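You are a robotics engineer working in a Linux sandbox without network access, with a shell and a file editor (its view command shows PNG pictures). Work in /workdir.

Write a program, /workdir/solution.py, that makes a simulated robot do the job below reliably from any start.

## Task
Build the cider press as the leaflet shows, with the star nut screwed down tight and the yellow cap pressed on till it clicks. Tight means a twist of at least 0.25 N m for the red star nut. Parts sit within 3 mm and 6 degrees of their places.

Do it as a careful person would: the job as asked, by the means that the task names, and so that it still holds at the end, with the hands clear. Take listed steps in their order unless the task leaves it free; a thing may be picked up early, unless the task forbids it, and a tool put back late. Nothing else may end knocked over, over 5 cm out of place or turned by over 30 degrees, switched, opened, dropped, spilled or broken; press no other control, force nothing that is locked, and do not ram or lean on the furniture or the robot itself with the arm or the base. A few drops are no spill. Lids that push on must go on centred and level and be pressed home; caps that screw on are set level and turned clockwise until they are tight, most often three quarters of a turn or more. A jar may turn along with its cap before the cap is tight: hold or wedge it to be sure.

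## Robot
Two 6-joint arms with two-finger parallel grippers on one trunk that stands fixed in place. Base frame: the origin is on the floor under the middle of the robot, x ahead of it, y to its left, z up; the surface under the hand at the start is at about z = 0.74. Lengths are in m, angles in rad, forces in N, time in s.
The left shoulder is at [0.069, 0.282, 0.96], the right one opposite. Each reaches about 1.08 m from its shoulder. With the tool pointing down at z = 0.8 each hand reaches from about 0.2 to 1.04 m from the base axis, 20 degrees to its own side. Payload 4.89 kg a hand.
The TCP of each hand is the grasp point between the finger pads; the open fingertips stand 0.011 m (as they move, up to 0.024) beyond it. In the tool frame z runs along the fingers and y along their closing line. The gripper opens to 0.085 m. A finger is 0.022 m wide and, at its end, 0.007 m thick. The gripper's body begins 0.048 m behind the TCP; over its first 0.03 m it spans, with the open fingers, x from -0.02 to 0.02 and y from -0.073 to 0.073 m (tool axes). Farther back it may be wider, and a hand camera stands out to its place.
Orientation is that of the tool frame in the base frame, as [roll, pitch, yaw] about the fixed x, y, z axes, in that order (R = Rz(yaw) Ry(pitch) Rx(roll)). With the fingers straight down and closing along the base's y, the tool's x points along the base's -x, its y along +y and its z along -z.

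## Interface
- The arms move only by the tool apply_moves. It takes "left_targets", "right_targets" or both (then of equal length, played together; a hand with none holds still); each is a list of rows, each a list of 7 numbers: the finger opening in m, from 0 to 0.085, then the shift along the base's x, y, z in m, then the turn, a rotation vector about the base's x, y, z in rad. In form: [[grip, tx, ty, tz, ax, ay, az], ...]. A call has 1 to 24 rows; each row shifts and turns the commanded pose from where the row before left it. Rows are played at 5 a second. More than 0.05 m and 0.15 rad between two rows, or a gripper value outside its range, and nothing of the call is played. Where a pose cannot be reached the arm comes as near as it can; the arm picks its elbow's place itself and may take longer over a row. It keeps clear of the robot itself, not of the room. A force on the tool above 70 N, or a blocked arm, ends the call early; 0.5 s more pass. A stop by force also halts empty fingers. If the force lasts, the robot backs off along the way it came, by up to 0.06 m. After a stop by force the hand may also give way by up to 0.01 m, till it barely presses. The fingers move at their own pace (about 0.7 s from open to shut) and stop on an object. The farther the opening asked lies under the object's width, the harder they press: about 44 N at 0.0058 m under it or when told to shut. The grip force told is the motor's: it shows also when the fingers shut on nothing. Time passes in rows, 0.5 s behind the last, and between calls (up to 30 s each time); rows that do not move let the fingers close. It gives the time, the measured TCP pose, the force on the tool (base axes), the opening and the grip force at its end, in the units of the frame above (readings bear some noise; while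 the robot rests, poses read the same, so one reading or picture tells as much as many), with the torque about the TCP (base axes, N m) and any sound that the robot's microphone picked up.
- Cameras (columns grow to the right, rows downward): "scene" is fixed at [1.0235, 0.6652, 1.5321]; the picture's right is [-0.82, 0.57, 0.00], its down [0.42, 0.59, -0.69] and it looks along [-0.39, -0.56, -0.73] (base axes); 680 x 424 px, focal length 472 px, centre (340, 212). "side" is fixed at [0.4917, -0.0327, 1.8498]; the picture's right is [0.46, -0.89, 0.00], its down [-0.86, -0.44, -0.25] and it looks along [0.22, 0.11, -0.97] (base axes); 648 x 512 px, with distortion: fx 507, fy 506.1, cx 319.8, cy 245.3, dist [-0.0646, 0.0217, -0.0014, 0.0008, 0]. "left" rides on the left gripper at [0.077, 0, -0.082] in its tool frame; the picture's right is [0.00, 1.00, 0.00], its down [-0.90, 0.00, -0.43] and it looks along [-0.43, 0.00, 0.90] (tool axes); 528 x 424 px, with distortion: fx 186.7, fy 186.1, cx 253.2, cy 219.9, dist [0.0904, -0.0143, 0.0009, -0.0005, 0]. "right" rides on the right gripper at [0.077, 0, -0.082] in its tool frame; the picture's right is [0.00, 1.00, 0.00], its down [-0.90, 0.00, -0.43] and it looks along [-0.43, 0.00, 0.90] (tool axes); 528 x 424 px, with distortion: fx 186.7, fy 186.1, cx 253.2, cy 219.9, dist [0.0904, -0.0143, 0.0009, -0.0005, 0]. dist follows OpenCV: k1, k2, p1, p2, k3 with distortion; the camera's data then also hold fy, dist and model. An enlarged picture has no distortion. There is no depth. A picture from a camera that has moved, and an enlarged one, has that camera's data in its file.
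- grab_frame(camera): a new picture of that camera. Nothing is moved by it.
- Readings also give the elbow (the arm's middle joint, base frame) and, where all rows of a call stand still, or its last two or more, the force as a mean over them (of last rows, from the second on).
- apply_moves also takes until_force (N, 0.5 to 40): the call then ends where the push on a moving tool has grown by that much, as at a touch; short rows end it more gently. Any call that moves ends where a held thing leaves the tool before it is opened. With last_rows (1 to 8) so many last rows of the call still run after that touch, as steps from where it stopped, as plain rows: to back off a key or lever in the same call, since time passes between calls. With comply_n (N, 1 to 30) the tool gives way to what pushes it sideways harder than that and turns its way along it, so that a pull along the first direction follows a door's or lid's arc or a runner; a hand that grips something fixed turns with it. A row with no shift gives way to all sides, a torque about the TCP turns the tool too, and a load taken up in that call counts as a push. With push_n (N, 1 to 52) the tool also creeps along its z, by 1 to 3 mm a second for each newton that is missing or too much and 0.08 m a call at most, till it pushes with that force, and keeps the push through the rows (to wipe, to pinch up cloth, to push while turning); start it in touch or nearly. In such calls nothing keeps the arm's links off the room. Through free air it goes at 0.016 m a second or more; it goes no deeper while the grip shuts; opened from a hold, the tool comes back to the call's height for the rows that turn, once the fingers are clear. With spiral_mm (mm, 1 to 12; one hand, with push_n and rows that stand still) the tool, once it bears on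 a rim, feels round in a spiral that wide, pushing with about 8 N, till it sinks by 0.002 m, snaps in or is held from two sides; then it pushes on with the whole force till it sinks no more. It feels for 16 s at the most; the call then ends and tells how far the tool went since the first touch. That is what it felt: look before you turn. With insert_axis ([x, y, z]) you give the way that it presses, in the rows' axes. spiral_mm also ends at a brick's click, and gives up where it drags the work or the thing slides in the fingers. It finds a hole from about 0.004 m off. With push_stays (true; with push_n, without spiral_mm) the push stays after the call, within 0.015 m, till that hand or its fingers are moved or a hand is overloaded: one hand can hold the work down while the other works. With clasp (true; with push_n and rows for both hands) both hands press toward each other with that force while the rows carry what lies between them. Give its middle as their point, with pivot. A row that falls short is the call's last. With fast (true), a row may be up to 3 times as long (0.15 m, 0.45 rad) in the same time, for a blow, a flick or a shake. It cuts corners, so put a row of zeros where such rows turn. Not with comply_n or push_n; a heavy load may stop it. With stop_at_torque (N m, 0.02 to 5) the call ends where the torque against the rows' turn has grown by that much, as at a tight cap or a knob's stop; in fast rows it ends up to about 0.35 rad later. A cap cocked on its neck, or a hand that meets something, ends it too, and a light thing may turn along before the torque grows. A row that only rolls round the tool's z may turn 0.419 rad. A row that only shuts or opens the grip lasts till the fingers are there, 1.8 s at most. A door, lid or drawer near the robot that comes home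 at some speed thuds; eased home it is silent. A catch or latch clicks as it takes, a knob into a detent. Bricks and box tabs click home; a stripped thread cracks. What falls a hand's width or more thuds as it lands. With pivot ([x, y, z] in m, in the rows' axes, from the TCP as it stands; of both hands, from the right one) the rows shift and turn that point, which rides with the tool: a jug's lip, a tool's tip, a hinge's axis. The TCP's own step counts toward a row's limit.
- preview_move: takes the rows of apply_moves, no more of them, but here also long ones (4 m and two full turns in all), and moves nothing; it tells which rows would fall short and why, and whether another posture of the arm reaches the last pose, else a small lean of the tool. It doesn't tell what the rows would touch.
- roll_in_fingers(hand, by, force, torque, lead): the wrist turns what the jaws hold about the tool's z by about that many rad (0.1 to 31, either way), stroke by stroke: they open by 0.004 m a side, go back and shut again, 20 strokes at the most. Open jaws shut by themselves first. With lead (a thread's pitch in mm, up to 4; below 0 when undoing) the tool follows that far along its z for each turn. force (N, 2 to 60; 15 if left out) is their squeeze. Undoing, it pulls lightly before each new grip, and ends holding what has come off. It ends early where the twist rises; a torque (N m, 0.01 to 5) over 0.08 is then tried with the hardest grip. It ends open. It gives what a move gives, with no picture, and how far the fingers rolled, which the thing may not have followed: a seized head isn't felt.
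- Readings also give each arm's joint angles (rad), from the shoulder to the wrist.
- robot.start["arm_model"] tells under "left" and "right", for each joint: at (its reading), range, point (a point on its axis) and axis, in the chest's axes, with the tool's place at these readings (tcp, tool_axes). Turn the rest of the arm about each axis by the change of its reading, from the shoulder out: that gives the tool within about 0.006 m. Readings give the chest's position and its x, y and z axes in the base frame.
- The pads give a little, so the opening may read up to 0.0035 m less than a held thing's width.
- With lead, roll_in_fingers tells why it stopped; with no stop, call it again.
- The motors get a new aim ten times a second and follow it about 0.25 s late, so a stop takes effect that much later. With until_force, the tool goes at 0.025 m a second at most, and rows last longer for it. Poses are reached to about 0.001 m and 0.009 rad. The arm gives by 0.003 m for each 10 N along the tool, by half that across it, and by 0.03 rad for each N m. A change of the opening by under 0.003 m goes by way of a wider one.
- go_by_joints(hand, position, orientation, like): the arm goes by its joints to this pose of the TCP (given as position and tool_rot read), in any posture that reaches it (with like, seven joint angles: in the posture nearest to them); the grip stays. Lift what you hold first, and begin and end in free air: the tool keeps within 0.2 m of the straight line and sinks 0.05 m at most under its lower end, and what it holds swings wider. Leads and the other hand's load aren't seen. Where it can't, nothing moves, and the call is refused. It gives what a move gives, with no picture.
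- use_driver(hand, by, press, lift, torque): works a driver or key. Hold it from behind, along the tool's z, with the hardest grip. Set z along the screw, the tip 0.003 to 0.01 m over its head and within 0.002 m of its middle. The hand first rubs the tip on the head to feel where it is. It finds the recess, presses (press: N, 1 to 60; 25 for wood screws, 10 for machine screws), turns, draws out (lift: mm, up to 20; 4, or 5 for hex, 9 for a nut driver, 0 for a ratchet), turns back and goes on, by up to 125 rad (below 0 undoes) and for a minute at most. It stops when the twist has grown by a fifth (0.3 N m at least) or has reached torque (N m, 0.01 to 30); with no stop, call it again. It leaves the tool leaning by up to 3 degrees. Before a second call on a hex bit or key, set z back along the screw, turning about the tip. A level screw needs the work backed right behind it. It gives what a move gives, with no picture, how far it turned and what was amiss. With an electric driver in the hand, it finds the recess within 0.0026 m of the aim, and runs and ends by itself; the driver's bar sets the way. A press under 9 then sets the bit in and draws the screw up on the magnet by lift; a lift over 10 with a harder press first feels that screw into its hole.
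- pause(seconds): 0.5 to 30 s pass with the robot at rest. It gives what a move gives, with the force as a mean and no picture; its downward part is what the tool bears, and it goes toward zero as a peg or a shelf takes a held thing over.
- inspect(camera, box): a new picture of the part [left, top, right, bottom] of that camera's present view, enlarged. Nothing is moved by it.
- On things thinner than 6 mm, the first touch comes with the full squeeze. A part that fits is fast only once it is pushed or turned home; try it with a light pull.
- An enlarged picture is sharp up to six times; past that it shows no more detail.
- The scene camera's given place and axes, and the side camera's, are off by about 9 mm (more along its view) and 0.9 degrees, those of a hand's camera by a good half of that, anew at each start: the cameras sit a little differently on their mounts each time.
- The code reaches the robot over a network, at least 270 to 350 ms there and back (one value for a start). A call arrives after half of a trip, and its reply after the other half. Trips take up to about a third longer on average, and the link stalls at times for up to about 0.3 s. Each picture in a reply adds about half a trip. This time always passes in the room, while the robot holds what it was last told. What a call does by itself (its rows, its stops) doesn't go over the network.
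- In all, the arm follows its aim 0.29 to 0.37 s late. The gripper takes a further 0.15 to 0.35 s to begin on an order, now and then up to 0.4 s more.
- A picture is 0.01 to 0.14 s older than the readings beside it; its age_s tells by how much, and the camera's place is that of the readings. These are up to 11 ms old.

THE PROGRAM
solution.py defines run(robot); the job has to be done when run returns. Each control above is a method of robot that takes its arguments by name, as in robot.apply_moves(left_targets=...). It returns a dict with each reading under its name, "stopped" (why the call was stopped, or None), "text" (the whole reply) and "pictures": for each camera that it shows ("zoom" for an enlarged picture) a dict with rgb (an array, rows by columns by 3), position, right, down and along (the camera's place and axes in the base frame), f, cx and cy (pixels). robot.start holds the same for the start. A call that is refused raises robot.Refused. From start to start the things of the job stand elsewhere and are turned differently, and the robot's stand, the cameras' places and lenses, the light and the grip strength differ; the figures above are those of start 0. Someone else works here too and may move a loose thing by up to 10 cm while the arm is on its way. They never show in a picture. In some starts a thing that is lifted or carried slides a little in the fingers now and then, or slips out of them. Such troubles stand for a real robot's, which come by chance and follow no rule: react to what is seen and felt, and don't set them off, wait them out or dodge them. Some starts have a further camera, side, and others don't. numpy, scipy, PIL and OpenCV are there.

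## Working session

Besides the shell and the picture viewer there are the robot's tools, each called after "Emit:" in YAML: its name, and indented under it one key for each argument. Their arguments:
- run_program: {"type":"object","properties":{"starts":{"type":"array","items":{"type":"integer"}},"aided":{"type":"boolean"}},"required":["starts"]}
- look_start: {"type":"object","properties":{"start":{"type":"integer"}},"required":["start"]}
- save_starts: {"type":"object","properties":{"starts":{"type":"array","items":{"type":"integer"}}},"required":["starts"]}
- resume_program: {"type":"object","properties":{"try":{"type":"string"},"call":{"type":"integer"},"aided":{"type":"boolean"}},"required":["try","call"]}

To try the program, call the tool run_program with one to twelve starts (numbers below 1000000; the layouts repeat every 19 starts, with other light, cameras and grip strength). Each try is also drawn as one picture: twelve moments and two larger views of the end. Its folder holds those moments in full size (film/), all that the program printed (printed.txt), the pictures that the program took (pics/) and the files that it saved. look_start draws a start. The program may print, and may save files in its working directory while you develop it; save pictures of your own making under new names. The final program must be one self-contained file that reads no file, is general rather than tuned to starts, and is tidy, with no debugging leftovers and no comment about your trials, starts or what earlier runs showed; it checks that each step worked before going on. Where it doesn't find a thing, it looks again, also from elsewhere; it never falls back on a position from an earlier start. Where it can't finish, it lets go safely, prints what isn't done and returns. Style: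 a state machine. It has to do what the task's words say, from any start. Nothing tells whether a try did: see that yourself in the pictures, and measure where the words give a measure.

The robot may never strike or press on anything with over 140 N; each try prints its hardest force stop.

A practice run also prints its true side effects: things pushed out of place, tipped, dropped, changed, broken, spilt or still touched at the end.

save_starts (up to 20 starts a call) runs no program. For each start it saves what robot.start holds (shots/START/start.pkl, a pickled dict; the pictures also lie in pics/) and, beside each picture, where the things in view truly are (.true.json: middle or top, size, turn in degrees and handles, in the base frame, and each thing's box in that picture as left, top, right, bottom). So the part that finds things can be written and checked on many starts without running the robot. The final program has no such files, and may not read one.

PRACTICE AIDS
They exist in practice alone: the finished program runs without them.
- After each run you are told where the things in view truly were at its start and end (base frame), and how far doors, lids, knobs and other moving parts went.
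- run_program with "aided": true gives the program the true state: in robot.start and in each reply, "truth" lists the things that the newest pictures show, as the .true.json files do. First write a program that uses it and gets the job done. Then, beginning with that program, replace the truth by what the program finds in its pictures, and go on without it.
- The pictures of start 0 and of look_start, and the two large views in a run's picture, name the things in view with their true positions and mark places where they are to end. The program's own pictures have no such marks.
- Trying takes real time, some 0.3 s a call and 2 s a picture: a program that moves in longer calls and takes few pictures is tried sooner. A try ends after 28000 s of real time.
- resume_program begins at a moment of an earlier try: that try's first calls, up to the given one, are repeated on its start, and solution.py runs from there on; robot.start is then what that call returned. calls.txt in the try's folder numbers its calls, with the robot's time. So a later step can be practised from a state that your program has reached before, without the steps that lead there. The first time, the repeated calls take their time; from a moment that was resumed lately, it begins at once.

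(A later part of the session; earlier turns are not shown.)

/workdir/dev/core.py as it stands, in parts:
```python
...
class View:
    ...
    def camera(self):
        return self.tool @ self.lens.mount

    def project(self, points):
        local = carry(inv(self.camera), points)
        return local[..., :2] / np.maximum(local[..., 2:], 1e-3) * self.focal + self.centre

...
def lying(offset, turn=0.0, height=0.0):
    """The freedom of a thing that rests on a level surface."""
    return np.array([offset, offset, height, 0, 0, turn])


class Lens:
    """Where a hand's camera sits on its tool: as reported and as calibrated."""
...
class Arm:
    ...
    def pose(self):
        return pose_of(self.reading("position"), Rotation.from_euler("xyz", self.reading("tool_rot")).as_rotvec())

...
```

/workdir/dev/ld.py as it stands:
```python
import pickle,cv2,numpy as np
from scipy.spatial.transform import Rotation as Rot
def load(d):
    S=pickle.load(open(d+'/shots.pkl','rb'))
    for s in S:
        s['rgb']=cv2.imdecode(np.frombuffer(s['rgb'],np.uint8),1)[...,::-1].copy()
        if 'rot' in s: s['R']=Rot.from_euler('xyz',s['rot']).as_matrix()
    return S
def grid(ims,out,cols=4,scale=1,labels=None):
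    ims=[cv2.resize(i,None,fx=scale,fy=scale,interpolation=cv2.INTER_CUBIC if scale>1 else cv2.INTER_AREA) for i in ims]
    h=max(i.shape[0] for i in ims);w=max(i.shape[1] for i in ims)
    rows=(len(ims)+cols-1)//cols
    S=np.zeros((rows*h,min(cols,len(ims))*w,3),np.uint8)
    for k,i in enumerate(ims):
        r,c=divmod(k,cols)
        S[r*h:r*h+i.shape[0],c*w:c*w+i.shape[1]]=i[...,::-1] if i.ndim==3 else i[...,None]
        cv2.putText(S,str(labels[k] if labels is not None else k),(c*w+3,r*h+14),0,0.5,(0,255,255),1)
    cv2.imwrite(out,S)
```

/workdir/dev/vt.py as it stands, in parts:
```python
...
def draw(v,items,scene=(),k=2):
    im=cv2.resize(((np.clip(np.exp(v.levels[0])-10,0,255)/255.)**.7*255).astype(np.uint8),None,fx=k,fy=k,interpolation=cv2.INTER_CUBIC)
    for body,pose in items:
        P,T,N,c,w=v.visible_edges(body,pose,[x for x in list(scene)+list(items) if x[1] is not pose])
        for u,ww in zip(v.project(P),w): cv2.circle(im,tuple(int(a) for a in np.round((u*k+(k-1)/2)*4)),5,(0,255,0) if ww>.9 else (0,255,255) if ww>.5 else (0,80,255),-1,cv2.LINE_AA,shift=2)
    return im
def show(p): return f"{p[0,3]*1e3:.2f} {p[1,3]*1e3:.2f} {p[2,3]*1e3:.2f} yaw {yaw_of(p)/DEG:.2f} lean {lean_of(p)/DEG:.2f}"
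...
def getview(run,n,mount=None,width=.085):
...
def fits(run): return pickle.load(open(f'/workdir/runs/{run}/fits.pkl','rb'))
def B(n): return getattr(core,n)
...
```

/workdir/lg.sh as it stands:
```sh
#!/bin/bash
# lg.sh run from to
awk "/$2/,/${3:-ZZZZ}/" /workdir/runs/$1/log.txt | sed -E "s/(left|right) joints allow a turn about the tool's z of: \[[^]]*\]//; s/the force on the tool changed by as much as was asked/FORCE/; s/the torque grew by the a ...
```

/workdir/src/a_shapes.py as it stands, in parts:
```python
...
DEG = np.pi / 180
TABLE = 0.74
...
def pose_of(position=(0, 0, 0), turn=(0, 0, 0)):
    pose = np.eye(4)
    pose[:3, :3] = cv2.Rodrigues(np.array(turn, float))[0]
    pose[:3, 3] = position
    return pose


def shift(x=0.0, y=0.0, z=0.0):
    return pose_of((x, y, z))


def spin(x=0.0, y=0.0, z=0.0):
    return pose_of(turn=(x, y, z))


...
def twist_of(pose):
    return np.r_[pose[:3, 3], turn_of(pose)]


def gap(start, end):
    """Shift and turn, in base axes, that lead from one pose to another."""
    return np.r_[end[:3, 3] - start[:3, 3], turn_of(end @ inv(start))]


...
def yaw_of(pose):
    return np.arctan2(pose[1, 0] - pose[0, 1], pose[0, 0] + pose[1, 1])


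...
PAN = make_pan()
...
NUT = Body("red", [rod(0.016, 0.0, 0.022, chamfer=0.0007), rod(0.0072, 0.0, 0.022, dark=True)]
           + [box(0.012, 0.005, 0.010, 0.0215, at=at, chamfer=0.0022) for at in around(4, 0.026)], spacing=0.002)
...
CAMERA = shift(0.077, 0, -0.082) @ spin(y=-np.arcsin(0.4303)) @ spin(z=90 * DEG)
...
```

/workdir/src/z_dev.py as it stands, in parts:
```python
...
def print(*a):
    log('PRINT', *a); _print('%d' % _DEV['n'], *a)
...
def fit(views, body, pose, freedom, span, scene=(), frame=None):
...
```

View /workdir/s1.png

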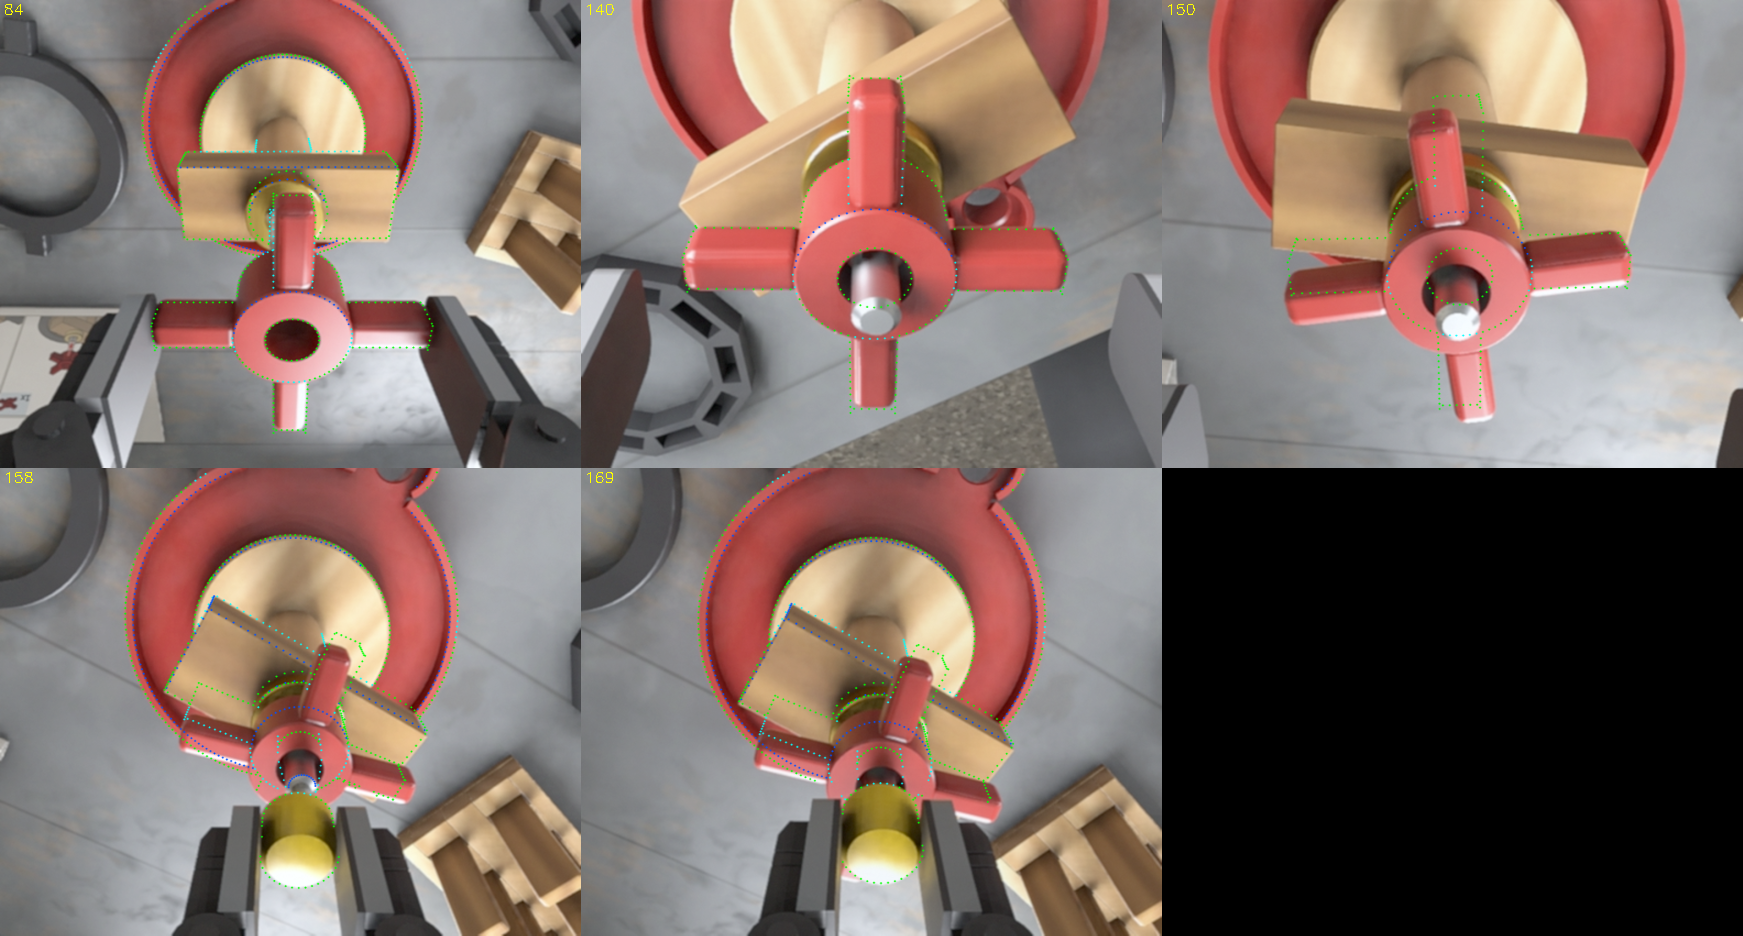

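```bash
cd /workdir/dev; ls ../runs/006_start5/film | head -20; python3 -c "
from vt import *
run='006_start5'
F=fits(run); ims=[]
for n in (91,140):
    f=[f for f in F if f['views'][0][0]==n][0]; v=getview(run,*f['views'][0])
    sc=[(B(b),p) for b,p in f['scene'] if b in('THRUST','BLOCK')]
    ims.append(draw(v,sc+[(NUT,f['pose'])],k=3)[150:850,400:1200])
    ims.append(draw(v,[],k=3)[150:850,400:1200])
grid(ims,'/workdir/s1.png',2,.7)
"; grep -h -A12 -i thrust ../shots/5/pics/000_scene.true.json | head -30 | tr -d ' \n'
```

```text
00_0s.png
01_23s.png
02_60s.png
03_90s.png
04_118s.png
05_145s.png
06_185s.png
07_221s.png
08_262s.png
09_309s.png
10_383s.png
11_441s.png
{"time_s":0.0,"things":[{"name":"ciderpresspan","centre":[0.54,-0.03,0.848],"size":[0.182,0.224,0.216],"yaw":-90.0,"tilt":0,"foot_top_z":[0.74,0.956],"box":[254,135,341,248]},{"name":"slottedfootring","centre":[0.441,0.211,0.748],"size":[0.144,0.151,0.016],"yaw":-81.0,"tilt":0,"foot_top_z":[0.74,0.756],"box":[164,184,229,224]},{"name":"oakstave","centre":[0.643,0.349,0.796],"size":[0.011,0.029,0.1],"yaw":-107.0,"tilt":0,"foot_top_z":[0.746,0.846],"box":[218,121,229,153]},{"name":"oakstave","centre":[0.631,0.306,0.796],"size":[0.011,0.029,0.1],"yaw":-107.0,"tilt":0,"foot_top_z":[0.746,0.846],"box":[224,127,236,159]},{"name":"oakstave","centre":[0.618,0.264,0.796],"size":[0.011,0.029,0.1],"yaw":-107.0,"tilt":0,"foot_top_z":[0.746,0.846],"box":[230,133,242,166]},{"name":"oakstave","centre":[0.606,0.222,0.796],"size":[0.011,0.029,0.1],"yaw":-107.0,"tilt":0,"foot_top_z":[0.746,0.846],"box":[236,139,249,172]},{"name":"oakstave","centre":[0.593,0.18,0.796],"size":[0.011,0.029,0.1],"yaw":-107.0,"tilt":0,"foot_top_z":[0.746,0.846],"box":[243,146,259,180]},{"name":"oakstave","centre":[0.695,0.333,0.796],"size":[0.011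,0.029,0.1],"yaw":-107.0,"tilt":0,"foot_top_z":[0.746,0.846],"box":[236,117,248,140]},{"name":"oakstave","centre":[0.682,0.291,0.796],"size":[0.011,0.029,0.1],"yaw":-107.0,"tilt":0,"foot_top_z":[0.746,0.846],"box":[243,122,254,147]},{"name":"oakstave","centre":[0.67,0.249,0.796],"size":[0.011,0.029,0.1],"yaw":-107.0,"tilt":0,"foot_top_z":[0.746,0.846],"box":[249,128,261,159]},{"name":"oakstave","centre":[0.657,0.207,0.796],"size":[0.011,0.029,0.1],"yaw":-107.0,"tilt":0,"foot_top_z":[0.746,0.846],"box":[256,134,268,167]},{"name":"oakstave","centre":[0.645,0.164,0.796],"size":[0.011,0.029,0.1],"yaw":-107.0,"tilt":0,"foot_top_z":[0.746,0.846],"box":[263,140,278,174]},{"name":"tophoop","centre":[0.574,-0.228,0.748],"size":[0.192,0.148,0.016],"yaw":-9.0,"tilt":0,"foot_top_z":[0.74,0.756],"box":[337,225,411,276]},{"name":"pressingplate","centre":[0.635,-0.434,0.785],"size":[0.107,0.107,0.089],"yaw":119.0,"tilt":0,"foot_top_z":[0.74,0.829],"box":[451,239,509,299]},{"name":"pressureblock","centre":[0.394,-0.252,0.751],"size":[0.096,0.036,0.022],"yaw":63.0,"tilt":0,"foot_top_z":[0.74,0.762],"box":[307,278,344,327]},{"name":"thrustring","centre":[0.404,-0.48,0.745],"size":[0.034,0.034,0.01],"yaw":120.0,"tilt":0,"foot_top_z":[0.74,0.75],"box":[424,358,447,379]}]}
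```

View /workdir/s1.png

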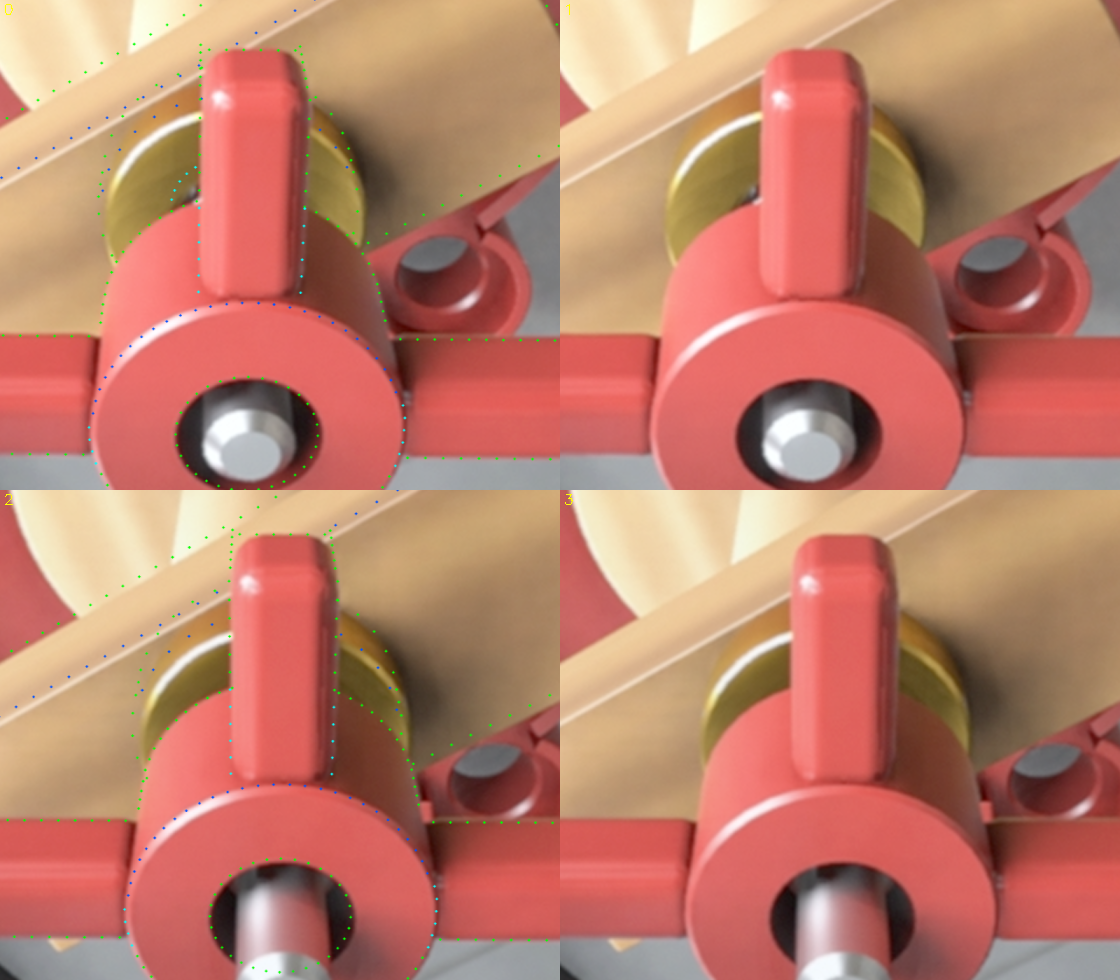

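```bash
cd /workdir; ./lg.sh 006_start4 '== take_stock' | cut -c1-210 | head -34; ./lg.sh 006_start0 '== place strainer' | cut -c1-170 | head -18;  cd dev; python3 -c "
from vt import *
ims=[]
for run,ns in (('006_start0',(34,40,51)),):
  F=fits(run)
  for n in ns:
    fs=[f for f in F if f['views'][0][0]==n]; f=fs[0]; v=getview(run,*f['views'][0])
    g=max([f for f in fs if f['items'][0][0]=='STRAINER'],key=lambda f:f['score'])
    u=v.project(g['pose'][:3,3]+[0,0,.015]); k=2 if n==34 else 5
    im=draw(v,[(B(b),f['pose']@p) for f in fs if f is g or f['items'][0][0]!='STRAINER' for b,p in f['items']],k=k)
    x,y=(u*k).astype(int); ims.append(im[max(0,y-330):y+270,max(0,x-250):x+250])
grid(ims,'/workdir/s1.png',3,.9)
"
```

```text
== take_stock #32 t69 cpu13
[('PAN', '[678.0 120.7 742.4 y-88.9 l0.0]'), ('RACK', '[820.1 349.3 740.0 y91.2 l0.0]'), ('LEAFLET', None), ('STRAINER', '[493.1 -140.7 740.0 y0 l0.0]'), ('FOOT', '[585.0 309.9 740.0 y22.3 l0.0]'), ('HOOP', Non
['(-2.3 2.9 0.5 | 0.6 -0.3 -0.2)', '(-2.8 -2.4 -6.2 | 0.6 0.5 -0.2)']
== next_step #32 t69 cpu21
== pick strainer #32 t69 cpu21
 plan right tilt 0 w12 early 0
 #33 t90 r n19 g26 sum(94.6 539.2 -324.8 | -0.1 0 48.5) -> [ 494. -141.2 836.3] w26.9 gf0 F[ 0. -0.2 -0.6] T[ 0.01 -0.02 -0.02] 
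 #34 fit STRAINER s0.85 n134 [495.5 -140.1 740.0 y0 l0.0] d(2.4 0.6 0 | 0 0 0) 
 #35 t92 r n1 g26 sum(1.5 1.1 -22.2 | 0.4 -0.1 0.1) -> [ 494.2 -141.2 812.6] w26.9 gf0 F[-0.1 -0.2 0. ] T[-0.03 -0.01 -0.03] 
 #36 t94 r n1 g26 sum(0 0 -27.0 | 0 0 0) {'until_force': 8} -> [ 495.7 -139.6 785.9] w26.9 gf0 F[ 0.5 -1. 0.5] T[-0.01 -0.02 0.02] 
 #37 t96 r n1 g0 sum(0 0 0 | 0 0 0) -> [ 495.6 -139.6 785.9] w11.7 gf33 F[0. 0.2 0.3] T[-0.01 0. -0.01] 
 #38 t97 r n4 g0 sum(0 0 30.0 | 0 0 0) -> [ 495.4 -138.4 816.7] w11.7 gf32 F[-0.4 -0.1 -0.1] T[0. 0.02 0.01] 
== place strainer #38 t97 cpu25
 #39 t102 r n14 g0 sum(79.0 257.2 36.6 | -0.3 -0.2 10.7) -> [575.3 119.3 853.1] w11.7 gf32 F[-1. -1.1 -0.9] T[ 0.03 -0.06 -0.01] 
 #40 fit STRAINER s0.65 n83 [576.0 119.6 806.9 y31.1 l0.5] d(0 -0.3 -0.2 | 0 -0.2 0) 
 #40 fit STRAINER s0.74 n88 [575.1 119.0 810.1 y31.1 l2.9] d(2.3 -0.4 -3.4 | 0 -2.7 0) 
 #40 fit PAN s0.69 n288 [679.5 122.3 742.4 y-89.0 l0.0] d(1.5 1.6 0 | 0 0 -0.1) truth-fit [-1.8 -2.1 -2.4] yaw -89.0 tilt 0
 #41 t103 r n1 g0 sum(2.9 3.2 -10.3 | -1.3 2.6 -0.1) -> [577.3 122.2 843.5] w11.7 gf32 F[-0.1 1. 0. ] T[-0.02 -0.04 0.01] 
 #42 t108 r n19 g0 sum(0 0 -68.7 | 0 0 0) {'until_force': 6} -> [577.1 121.2 820.7] w11.7 gf33 F[0.6 0.8 0. ] T[ 0.02 -0.02 -0.01] row 17 : FORCE
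 height 1.4 off (-1.2 -1.1 1.4 | 0.2 0.1 0.1)
== release strainer #42 t108 cpu25
 #43 t109 r n1 g26 sum(0 0 0 | 0 0 0) -> [577.2 121.2 820.8] w26.4 gf0 F[0.1 0.6 0.7] T[ 0.03 -0.01 -0.01] 
 #44 t111 r n5 g26 sum(0 0 50.0 | 0 0 0) -> [576.6 120.8 872.4] w26.4 gf0 F[0.8 0.3 0.7] T[-0.02 -0.01 -0.02] 
== check strainer #44 t111 cpu25
 #45 fit STRAINER s0.86 n38 [575.8 120.7 777.0 y31.0 l0.1] d(0.1 0.1 0.1 | 0 0.1 0) 
== next_step strainer #45 t111 cpu26
== pick foot ring #45 t111 cpu26
 plan left tilt 36 w22 early 3.5
 #46 t119 r n15 g26 sum(86.3 -526.3 191.5 | 0.6 -1.2 -30.9) -> [ 663.6 -403.7 1063.8] w26.4 gf0 F[-0.6 0.7 -0.8] T[ 0.02 0. -0.05] 
 #47 t122 r n14 g26 sum(-262.9 -274.5 96.1 | -0.7 -1.0 -28.8) -> [ 399.7 -680.7 1159.1] w26.4 gf0 F[-1.1 -0.6 -0.1] T[0.01 0.01 0. ] 
 #48 t127 l n18 g32 sum(181.3 -431.6 -343.4 | 9.5 -33.0 -26.8) -> [580.3 248.9 817.3] w31.5 gf0 F[ 0.5 -0.2 0.3] T[-0.02 -0.05 0.01] 
 #49 fit FOOT s0.38 n310 [586.8 314.2 740.0 y22.6 l0.0] d(1.8 4.3 0 | 0 0 0.3) truth-fit [-1.8 -4.2 -0. ] yaw -86.0 tilt 0
PRINT foot ring: it is not where it was
== recover foot ring #49 t127 cpu29
== place strainer #38 t101 cpu26
 #39 t105 r n12 g0 sum(32.6 178.1 34.4 | -0.1 0 14.0) -> [644.1 88.6 851.8] w11.8 gf44 F[-0.5 0. -0.2] T[-0.01 0.01 0.02] 
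 #40 fit STRAINER s0.73 n85 [644.5 88.7 804.6 y33.9 l0.5] d(0.4 0.6 -0.2 | 0.1 0.2 0) 
 #40 fit STRAINER s0.87 n87 [643.1 87.9 809.2 y33.9 l2.3] d(3.4 0.2 -4.7 | -0.7 -2.4 0) 
 #40 fit PAN s0.79 n269 [749.1 97.3 740.0 y-85.9 l0.0] d(1.1 0.4 0 | 0 0 -0.1) truth-fit [-1.5 -0.5 -0. ] yaw -86.0 tilt 0
 #41 t107 r n1 g0 sum(4.2 3.1 -11.8 | -1.7 1.6 0.2) -> [649.2 91.5 840.1] w11.8 gf44 F[ 0.1 -0.4 0. ] T[ 0.05 -0.01 0. ] 
 #42 t109 r n18 g0 sum(0 0 -68.1 | 0 0 0) {'until_force': 6} -> [648.3 91. 830.7] w11.8 gf44 F[ 0.6 0.4 -1.1] T[0.01 0.03 0.01] row 9 : FORCE
 height 14.2 off (0.1 -0.6 14.2 | 0 -0.2 0.2)
 #43 t111 r n1 g0 sum(0.1 0.1 0.5 | 0 0 0) -> [648.4 90.9 830.7] w11.8 gf44 F[-1.2 -0.3 -0.2] T[-0.01 0.02 0. ] 
 #44 t112 r n13 g0 sum(0 0 -58.7 | 0 0 0) {'until_force': 6} -> [648.5 91.2 830.8] w11.8 gf44 F[0.2 0.2 0.6] T[ 0. 0.02 -0.02] row 4 : FORCE
 height 14.3 off (0.2 -0.5 14.3 | -0.1 0 0.1)
 #45 t113 r n1 g0 sum(0 0 0.5 | 0 0 0) -> [648.6 91.8 831.2] w11.8 gf44 F[-1.7 -1.2 1.3] T[-0.05 0.07 -0.01] 
 #46 t115 r n13 g0 sum(0 0 -59.2 | 0 0 0) {'until_force': 6} -> [648.3 91.7 831. ] w11.8 gf44 F[-2.1 -0.1 1.6] T[-0.02 0.05 -0.01] row 4 : FORCE
 height 14.5 off (0 0 14.5 | -0.1 0 0.1)
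 #47 t116 r n1 g0 sum(-0.3 0 0.5 | 0 0 0) -> [648.4 91.7 831.1] w11.8 gf44 F[-0.1 0.2 0.5] T[-0.03 0.02 0.02] 
 #48 t118 r n13 g0 sum(0 0 -59.1 | 0 0 0) {'until_force': 6} -> [648. 91.5 830.6] w11.8 gf44 F[-1.2 -1. 0.3] T[-0.05 0. 0.01] row 4 : FORCE
 height 14.1 off (-0.3 -0.3 14.1 | -0.1 0 0.1)
 #49 t119 r n1 g0 sum(-0.2 -0.2 0.5 | 0 0 0) -> [649. 91.2 831.4] w11.8 gf44 F[ 0.9 0.6 -0.8] T[ 0.04 0. -0.03] 
```

View /workdir/s1.png

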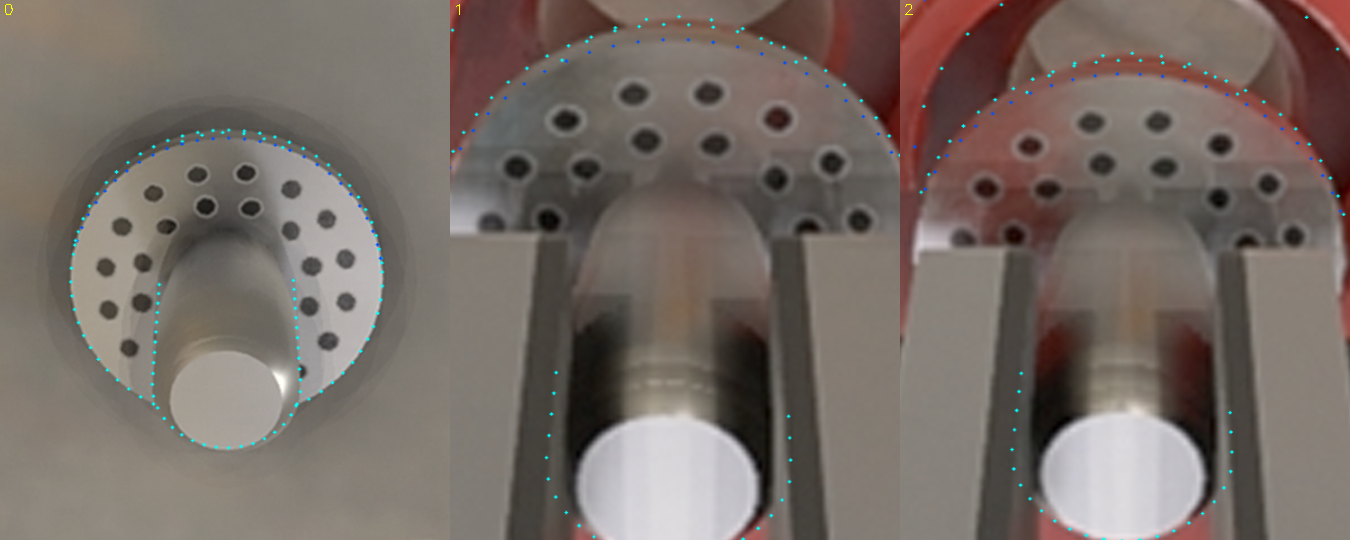

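```bash
cd /workdir/dev; cat > t7.py <<'E'
from vt import *
import sys
for st in (0,4,5,1,6,16):
    run=f'006_start{st}'; F=[f for f in fits(run) if f['state']=='calibrate']
    last=F[-8:]; pan=last[0]['start']
    T=[t for t in json.load(open(f'../shots/{st}/pics/000_scene.true.json'))['things'] if 'pan' in t['name']][0]
    tp=pose_of(T['centre'],(0,0,yaw_of(pan)))@shift(y=.012)
    print(st,'pan',show(pan),'truth',tp[:2,3]*1e3,T['yaw'],[twist_of(inv(CAMERA)@last[k]['views'][0][1])*np.r_[[1e3]*3,[1/DEG]*3] for k in(0,4)])
    for k,f in enumerate(last):
        v=getview(run,*f['views'][0])
        g=fit([v],PAN,pan,np.r_[[.003]*3,.01,.01,.02],.004)
        h=fit([v],PAN,pan,lying(.003,.02),.004)
        print('   ',v.n,'%.2f'%f['score'],'free %.2f'%g.score,gap(pan,g.pose)*np.r_[[1e3]*3,[1/DEG]*3],'lying %.2f'%h.score,gap(pan,h.pose)[[0,1,5]]*[1e3,1e3,1/DEG],'first %.2f %.2f'%(F[k]['score'],F[8+k]['score']))
E
python3 t7.py
```

```text
0 pan 747.96 96.87 740.02 yaw -85.77 lean 0.00 truth [747.97  96.88] -86.0 [array([-1.76, -7.13, -5.91, -0.46, -0.08, -0.68]), array([ 1.06,  2.66, -3.39,  0.46, -0.26, -0.16])]
    15 0.85 free 0.90 [-0.27  0.09 -0.08  0.06 -0.06  0.05] lying 0.89 [-0.34  0.03  0.04] first 0.90 0.90
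    17 0.47 free 0.88 [-1.31  0.29 -0.19  0.28 -0.01  0.01] lying 0.87 [-1.32  0.05  0.05] first 0.88 0.88
    19 0.81 free 0.82 [-0.12 -0.13 -0.13 -0.08 -0.1  -0.06] lying 0.82 [-0.27 -0.05 -0.09] first 0.82 0.82
    21 0.68 free 0.88 [-0.6  -0.67 -0.16 -0.06  0.09 -0.02] lying 0.87 [-0.49 -0.58 -0.01] first 0.88 0.88
    24 0.88 free 0.91 [ 0.08  0.08  0.13 -0.09  0.21 -0.  ] lying 0.91 [ 0.23  0.14 -0.04] first 0.91 0.91
    26 0.81 free 0.89 [ 0.53 -0.3   0.56 -0.12 -0.11 -0.05] lying 0.88 [ 0.42 -0.13 -0.05] first 0.89 0.89
    28 0.82 free 0.85 [ 0.19 -0.07  0.01 -0.03  0.14 -0.04] lying 0.85 [ 0.3  -0.05 -0.07] first 0.85 0.85
    30 0.82 free 0.90 [0.22 0.39 0.05 0.11 0.09 0.09] lying 0.90 [0.28 0.31 0.11] first 0.91 0.91
4 pan 677.96 120.65 742.39 yaw -88.91 lean 0.00 truth [678.   120.23] -89.0 [array([-2.29,  2.87,  0.47,  0.61, -0.31, -0.22]), array([-2.85, -2.44, -6.2 ,  0.65,  0.46, -0.17])]
    15 0.81 free 0.86 [ 0.07 -0.44 -0.16 -0.07 -0.   -0.15] lying 0.86 [ 0.04 -0.37 -0.14] first 0.85 0.86
    17 0.64 free 0.86 [-0.36 -0.83  0.12  0.03  0.12 -0.17] lying 0.85 [-0.27 -0.83 -0.19] first 0.86 0.86
    19 0.71 free 0.72 [ 0.03 -0.07 -0.22  0.11  0.11 -0.06] lying 0.71 [ 0.   -0.1  -0.02] first 0.72 0.72
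    21 0.71 free 0.89 [ 0.33 -0.66  0.18  0.07 -0.06 -0.15] lying 0.89 [ 0.27 -0.75 -0.16] first 0.89 0.89
    24 0.81 free 0.86 [ 0.15  0.22  0.14 -0.14  0.03  0.11] lying 0.85 [0.19 0.35 0.11] first 0.85 0.86
    26 0.77 free 0.89 [ 0.08  0.57  0.01 -0.09 -0.03  0.17] lying 0.89 [0.06 0.64 0.17] first 0.89 0.89
    28 0.63 free 0.68 [-0.89 -0.31  0.33 -0.39  0.43  0.18] lying 0.68 [-0.3   0.16 -0.01] first 0.66 0.68
    30 0.68 free 0.85 [-0.8   0.45  0.15  0.15  0.15  0.23] lying 0.85 [-0.68  0.33  0.28] first 0.85 0.85
5 pan 552.78 -30.71 740.16 yaw -90.54 lean 0.00 truth [552.   -30.11] -90.0 [array([-3.85,  3.43,  4.23, -0.83,  0.22, -0.1 ]), array([-5.41, -1.76, -4.84,  0.07,  0.21, -0.27])]
    15 0.86 free 0.88 [-0.    0.01 -0.27 -0.16 -0.03  0.05] lying 0.88 [-0.06  0.16  0.03] first 0.88 0.88
    17 0.74 free 0.89 [-0.78  0.08  0.08 -0.03  0.29  0.13] lying 0.89 [-0.64  0.12  0.08] first 0.89 0.89
    19 0.74 free 0.81 [-0.25 -0.28 -0.06 -0.12 -0.08  0.03] lying 0.81 [-0.34 -0.15 -0.01] first 0.81 0.81
    21 0.79 free 0.87 [-0.41 -0.27 -0.3  -0.21  0.05  0.05] lying 0.87 [-0.37 -0.07  0.05] first 0.87 0.87
    24 0.85 free 0.85 [ 0.02 -0.21  0.18 -0.24  0.18 -0.06] lying 0.85 [ 0.14 -0.04 -0.11] first 0.85 0.85
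    26 0.82 free 0.86 [ 0.2  -0.32 -0.07 -0.08  0.02 -0.05] lying 0.86 [ 0.24 -0.27 -0.06] first 0.86 0.86
    28 0.65 free 0.68 [-0.24 -0.39  0.41 -0.25  0.42 -0.02] lying 0.68 [ 0.38 -0.04 -0.14] first 0.62 0.68
    30 0.77 free 0.84 [ 0.48  0.18  0.47  0.05 -0.03  0.04] lying 0.83 [0.55 0.06 0.01] first 0.84 0.84
1 pan 719.94 18.81 741.75 yaw -68.27 lean 0.00 truth [719.15  19.44] -68.0 [array([-2.84,  3.55, -1.34, -0.05, -0.31,  0.23]), array([ 0.02,  2.15, -5.54,  0.44, -0.01,  0.6 ])]
    15 0.85 free 0.87 [ 0.01 -0.24 -0.33 -0.17 -0.13  0.11] lying 0.87 [-0.11 -0.09  0.08] first 0.87 0.87
    17 0.54 free 0.86 [-1.09 -0.16 -0.28  0.05 -0.03 -0.08] lying 0.86 [-1.14 -0.24 -0.06] first 0.86 0.86
    19 0.81 free 0.82 [-0.25 -0.01  0.16 -0.06  0.   -0.01] lying 0.81 [-0.18  0.01  0.01] first 0.82 0.82
    21 0.53 free 0.87 [-0.28 -1.22 -0.14 -0.14 -0.07  0.03] lying 0.87 [-0.35 -1.1   0.02] first 0.87 0.87
    24 0.87 free 0.88 [ 0.14 -0.18  0.25 -0.11 -0.04 -0.03] lying 0.87 [ 0.15 -0.05 -0.03] first 0.88 0.88
    26 0.77 free 0.90 [ 0.54 -0.1   0.15 -0.2   0.03 -0.13] lying 0.89 [ 0.57  0.06 -0.18] first 0.90 0.90
    28 0.76 free 0.77 [-0.16  0.09  0.11 -0.08  0.21  0.06] lying 0.77 [0.11 0.2  0.06] first 0.76 0.77
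    30 0.82 free 0.88 [ 0.38  0.32  0.01  0.04 -0.09  0.04] lying 0.88 [0.31 0.27 0.01] first 0.88 0.88
6 pan 366.13 190.76 740.62 yaw -160.60 lean 0.00 truth [365.99 190.68] -160.0 [array([ 6.19,  4.02, -4.06,  0.2 , -0.26,  0.5 ]), array([-0.58,  2.03,  2.72, -0.14, -0.08,  0.87])]
    15 0.86 free 0.86 [-0.01  0.08  0.12  0.02  0.01  0.07] lying 0.86 [0.01 0.05 0.07] first 0.86 0.86
    17 0.66 free 0.84 [ 0.74 -0.1   0.51 -0.31  0.11  0.13] lying 0.82 [0.86 0.18 0.14] first 0.84 0.84
    19 0.73 free 0.75 [ 0.23 -0.03 -0.19  0.04  0.16  0.21] lying 0.75 [ 0.34 -0.02  0.21] first 0.75 0.75
    21 0.75 free 0.88 [ 0.53  0.5   0.18  0.07 -0.07  0.32] lying 0.87 [0.46 0.41 0.32] first 0.88 0.88
    24 0.81 free 0.83 [-0.16 -0.16 -0.15 -0.1   0.05 -0.21] lying 0.83 [-0.14 -0.11 -0.22] first 0.83 0.83
    26 0.76 free 0.86 [-0.54  0.01 -0.03  0.07  0.11 -0.08] lying 0.86 [-0.45 -0.03 -0.08] first 0.86 0.86
    28 0.74 free 0.75 [-0.19 -0.17  0.2  -0.08 -0.03 -0.25] lying 0.74 [-0.17 -0.02 -0.24] first 0.75 0.75
    30 0.77 free 0.85 [-0.27 -0.35 -0.12 -0.12 -0.16 -0.29] lying 0.84 [-0.38 -0.26 -0.23] first 0.85 0.85
16 pan 771.93 -36.91 740.41 yaw -92.60 lean 0.00 truth [771.99 -37.54] -92.0 [array([-2.99, -1.17, -4.97,  0.37,  0.44,  0.15]), array([ 1.33, -2.17,  7.59,  0.31,  0.12, -0.23])]
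    15 0.90 free 0.91 [ 0.06  0.03  0.08 -0.    0.17 -0.02] lying 0.91 [0.19 0.06 0.  ] first 0.91 0.91
    17 0.57 free 0.88 [ 1.07 -0.21  0.52 -0.08  0.02  0.02] lying 0.87 [ 1.14 -0.06  0.01] first 0.88 0.89
    19 0.70 free 0.83 [ 0.81 -0.03 -0.01  0.07  0.02  0.04] lying 0.83 [ 0.82 -0.09  0.06] first 0.83 0.83
    21 0.68 free 0.89 [ 0.65  0.52  0.27  0.05  0.01 -0.03] lying 0.89 [ 0.65  0.43 -0.03] first 0.89 0.89
    25 0.86 free 0.89 [-0.16 -0.08 -0.48 -0.04 -0.05 -0.04] lying 0.89 [-0.3  -0.05 -0.02] first 0.90 0.89
    27 0.80 free 0.89 [-0.53  0.32 -0.12  0.33  0.14 -0.  ] lying 0.87 [-0.39  0.09  0.01] first 0.89 0.89
    29 0.70 free 0.74 [-0.26  0.18 -0.04  0.16 -0.12  0.  ] lying 0.72 [-0.43  0.    0.03] first 0.74 0.74
    31 0.65 free 0.89 [-0.77 -0.36 -0.29 -0.08  0.06 -0.05] lying 0.88 [-0.74 -0.24 -0.02] first 0.89 0.89
```

```bash
cd /workdir/dev; cat > t8.py <<'E'
from vt import *
import sys
K=np.r_[[1e3]*3,[1/DEG]*3]
def cal(views,pan,zs=.0005,tilt=1e-5):
    lens=views[0].lens
    usual=np.r_[.005,.005,.008,[.7*DEG]*3]
    for span in (.004,.002):
        fs=[fit([v],PAN,pan,np.r_[[span]*3,span*2,span*2,span*8],span) for v in views]
        S=[(v,inv(v.camera)@f.pose,inv(v.camera)@pose_of(f.pose[:3,3]),np.linalg.cholesky(f.information+1e-6*np.eye(6)).T) for v,f in zip(views,fs)]
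        first=twist_of(inv(CAMERA)@lens.mount)
        def adopt(x):
            t=first+x[6:]; lens.mount=CAMERA@pose_of(t[:3],t[3:]); return pose_of(x[:3])@pan@spin(*x[3:6])
        def errs(x):
            p=adopt(x); return [twist_of(inv(v.camera@fr)@p@inv(v.camera@seen)@v.camera@fr) for v,seen,fr,root in S]
        def mis(x):
            p=adopt(x)
            return np.concatenate([*(s[3]@e for s,e in zip(S,errs(x))),[(p[2,3]-TABLE)/zs],p[:2,2]/tilt,(first+x[6:])/usual])
        r=least_squares(mis,np.zeros(12),x_scale=.01); E=errs(r.x); pan=adopt(r.x)
    return pan,E,r.cost,[np.sqrt(np.diag(inv(f.information))) for f in fs]
for st in (0,4,5,1,6,16):
    run=f'006_start{st}'; F=[f for f in fits(run) if f['state']=='calibrate']
    last=F[-8:]; pan=last[0]['start']
    T=[t for t in json.load(open(f'../shots/{st}/pics/000_scene.true.json'))['things'] if 'pan' in t['name']][0]
    tp=pose_of(T['centre'],(0,0,yaw_of(pan)))@shift(y=.012)
    print(st,'truth',tp[:2,3]*1e3,T['yaw'])
    for k in (0,4):
        L=Lens(CAMERA); L.mount=last[k]['views'][0][1]
        V=[getview(run,f['views'][0][0],L) for f in last[k:k+4]]
        for zs,tilt in((.005,1e-5),(1e-5,1e-5),(.005,.01)):
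            p,E,c,sd=cal(V,pan,zs,tilt)
            print('  ',show(p),p[:2,2]/DEG,twist_of(inv(CAMERA)@L.mount)*K,'cost %.0f'%c,'rms',np.sqrt(np.mean(np.square(E),0))*K)
print(np.array(sd)*K)
E
python3 t8.py
```

```text
0 truth [747.97  96.88] -86.0
   747.03 96.61 740.81 yaw -85.86 lean 0.00 [ 0. -0.] [-2.05 -6.01 -6.81 -0.28 -0.12 -0.59] cost 6 rms [0.06 0.11 0.1  0.07 0.04 0.03]
   747.13 96.58 740.00 yaw -85.86 lean 0.00 [ 0. -0.] [-2.07 -6.63 -6.13 -0.33 -0.12 -0.6 ] cost 8 rms [0.12 0.12 0.09 0.07 0.03 0.04]
   746.97 96.73 740.89 yaw -86.08 lean 0.11 [ 0.02 -0.1 ] [-1.79 -5.9  -6.85 -0.27 -0.21 -0.39] cost 5 rms [0.05 0.08 0.09 0.02 0.04 0.03]
   748.45 96.99 739.38 yaw -85.88 lean 0.00 [ 0. -0.] [ 1.17  1.44 -2.74  0.29 -0.31 -0.08] cost 7 rms [0.12 0.11 0.18 0.04 0.06 0.02]
   748.38 96.96 740.00 yaw -85.87 lean 0.00 [ 0. -0.] [ 1.17  1.95 -3.24  0.33 -0.3  -0.09] cost 9 rms [0.09 0.12 0.19 0.05 0.08 0.03]
   748.41 97.05 739.32 yaw -85.99 lean 0.07 [ 0.05 -0.06] [ 1.19  1.36 -2.68  0.28 -0.33  0.04] cost 7 rms [0.11 0.12 0.17 0.04 0.03 0.02]
4 truth [678.   120.23] -89.0
   678.07 119.96 742.00 yaw -89.03 lean 0.00 [0. 0.] [-2.4   2.52  0.73  0.56 -0.34 -0.26] cost 9 rms [0.08 0.14 0.18 0.06 0.04 0.04]
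   678.32 119.92 740.00 yaw -89.15 lean 0.00 [0. 0.] [-2.31  0.78  2.35  0.41 -0.38 -0.15] cost 21 rms [0.25 0.1  0.17 0.1  0.08 0.04]
   678.06 119.94 741.92 yaw -88.98 lean 0.04 [0.03 0.03] [-2.45  2.35  0.79  0.54 -0.32 -0.3 ] cost 9 rms [0.08 0.14 0.18 0.05 0.04 0.03]
   677.83 121.26 740.89 yaw -89.05 lean 0.00 [0. 0.] [-2.21 -3.55 -4.93  0.57  0.36  0.09] cost 9 rms [0.2  0.1  0.13 0.09 0.13 0.06]
   677.94 121.33 740.00 yaw -89.06 lean 0.00 [0. 0.] [-2.18 -4.39 -4.23  0.49  0.35  0.1 ] cost 12 rms [0.17 0.08 0.17 0.07 0.12 0.05]
   677.82 121.23 740.72 yaw -88.98 lean 0.06 [0.04 0.04] [-2.31 -3.86 -4.79  0.53  0.39  0.02] cost 10 rms [0.2  0.09 0.15 0.1  0.12 0.05]
5 truth [552.   -30.11] -90.0
   552.29 -30.66 740.48 yaw -90.67 lean 0.00 [0. 0.] [-3.35  4.34  3.88 -0.69  0.06  0.04] cost 14 rms [0.1  0.12 0.12 0.07 0.07 0.03]
   552.32 -30.68 740.00 yaw -90.53 lean 0.00 [-0.  0.] [-3.92  3.81  4.25 -0.74  0.19 -0.05] cost 21 rms [0.07 0.18 0.12 0.1  0.06 0.03]
   552.22 -30.92 740.38 yaw -90.19 lean 0.27 [0.17 0.21] [-3.37  4.22  4.04 -0.7   0.19 -0.45] cost 7 rms [0.08 0.11 0.15 0.08 0.02 0.06]
   553.13 -30.84 740.53 yaw -90.73 lean 0.00 [0. 0.] [-5.33 -1.92 -5.06  0.01  0.15 -0.17] cost 5 rms [0.12 0.13 0.2  0.07 0.09 0.05]
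   553.19 -30.81 740.00 yaw -90.70 lean 0.00 [0. 0.] [-5.37 -2.44 -4.66 -0.04  0.16 -0.19] cost 5 rms [0.1  0.12 0.21 0.07 0.09 0.04]
   553.17 -30.94 740.31 yaw -90.47 lean 0.10 [0.  0.1] [-5.61 -2.19 -4.87 -0.02  0.24 -0.4 ] cost 4 rms [0.11 0.14 0.2  0.07 0.08 0.05]
1 truth [719.15  19.44] -68.0
   719.32 18.25 741.35 yaw -68.51 lean 0.00 [0. 0.] [-2.83  3.26 -1.2  -0.02 -0.47  0.46] cost 7 rms [0.05 0.11 0.11 0.06 0.07 0.04]
   719.47 18.18 740.00 yaw -68.59 lean 0.00 [-0.  0.] [-2.78  2.27 -0.13 -0.09 -0.49  0.53] cost 13 rms [0.15 0.06 0.16 0.09 0.06 0.04]
   719.32 18.15 741.35 yaw -68.11 lean 0.14 [0.03 0.14] [-3.2   3.22 -1.2  -0.04 -0.32  0.08] cost 5 rms [0.03 0.07 0.11 0.04 0.04 0.05]
   720.37 19.03 741.46 yaw -68.13 lean 0.00 [0. 0.] [-0.17  1.46 -5.17  0.32  0.07  0.45] cost 8 rms [0.08 0.11 0.06 0.06 0.07 0.06]
   720.56 19.12 740.00 yaw -68.01 lean 0.00 [0. 0.] [-0.38  0.1  -4.05  0.19  0.13  0.33] cost 13 rms [0.06 0.14 0.09 0.05 0.11 0.06]
   720.39 18.97 741.38 yaw -67.96 lean 0.08 [-0.    0.08] [-0.35  1.34 -5.1   0.3   0.14  0.28] cost 7 rms [0.09 0.08 0.06 0.04 0.07 0.06]
6 truth [365.99 190.68] -160.0
   366.69 191.03 741.37 yaw -160.32 lean 0.00 [0. 0.] [ 6.21  3.02 -4.73 -0.04 -0.2   0.46] cost 6 rms [0.1  0.09 0.19 0.08 0.05 0.06]
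   366.86 190.99 740.00 yaw -160.42 lean 0.00 [0. 0.] [ 6.34  2.43 -3.58 -0.04 -0.24  0.56] cost 13 rms [0.24 0.08 0.19 0.07 0.06 0.06]
   366.64 191.00 741.37 yaw -160.18 lean 0.06 [0.04 0.04] [ 6.02  2.89 -4.73 -0.06 -0.14  0.33] cost 5 rms [0.11 0.08 0.18 0.07 0.04 0.05]
   365.72 190.58 741.12 yaw -160.77 lean 0.00 [0. 0.] [-0.63  2.71  2.21 -0.04 -0.05  0.85] cost 4 rms [0.04 0.09 0.09 0.08 0.07 0.07]
   365.79 190.70 740.00 yaw -160.60 lean 0.00 [0. 0.] [-0.84  1.82  3.09 -0.11  0.02  0.71] cost 8 rms [0.06 0.1  0.15 0.07 0.09 0.08]
   365.70 190.54 741.08 yaw -160.68 lean 0.05 [0.   0.05] [-0.74  2.66  2.27 -0.05 -0.01  0.76] cost 4 rms [0.03 0.08 0.09 0.06 0.07 0.07]
16 truth [771.99 -37.54] -92.0
   772.66 -36.70 741.52 yaw -92.51 lean 0.00 [ 0. -0.] [-3.   -1.35 -5.8   0.23  0.52  0.07] cost 4 rms [0.09 0.07 0.16 0.04 0.05 0.03]
   772.84 -36.78 740.00 yaw -92.56 lean 0.00 [ 0. -0.] [-2.93 -2.53 -4.55  0.14  0.5   0.11] cost 12 rms [0.22 0.07 0.14 0.09 0.07 0.04]
   772.61 -36.70 741.53 yaw -92.44 lean 0.05 [0.05 0.01] [-3.06 -1.35 -5.78  0.23  0.54  0.  ] cost 3 rms [0.09 0.07 0.15 0.04 0.04 0.03]
   771.34 -36.96 740.60 yaw -92.26 lean 0.00 [0. 0.] [ 0.92 -1.36  7.29  0.46  0.28 -0.56] cost 7 rms [0.07 0.08 0.16 0.06 0.05 0.01]
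   771.41 -36.93 740.00 yaw -92.24 lean 0.00 [0. 0.] [ 0.86 -1.83  7.76  0.42  0.3  -0.58] cost 9 rms [0.07 0.09 0.17 0.07 0.05 0.01]
   771.28 -36.97 740.64 yaw -92.28 lean 0.05 [ 0.05 -0.  ] [ 0.93 -1.27  7.28  0.47  0.28 -0.54] cost 7 rms [0.06 0.07 0.16 0.07 0.03 0.01]
[[0.14 0.12 0.35 0.07 0.1  0.12]
 [0.1  0.14 0.27 0.11 0.07 0.15]
 [0.33 0.16 0.32 0.13 0.22 0.14]
 [0.11 0.12 0.27 0.09 0.07 0.13]]
```

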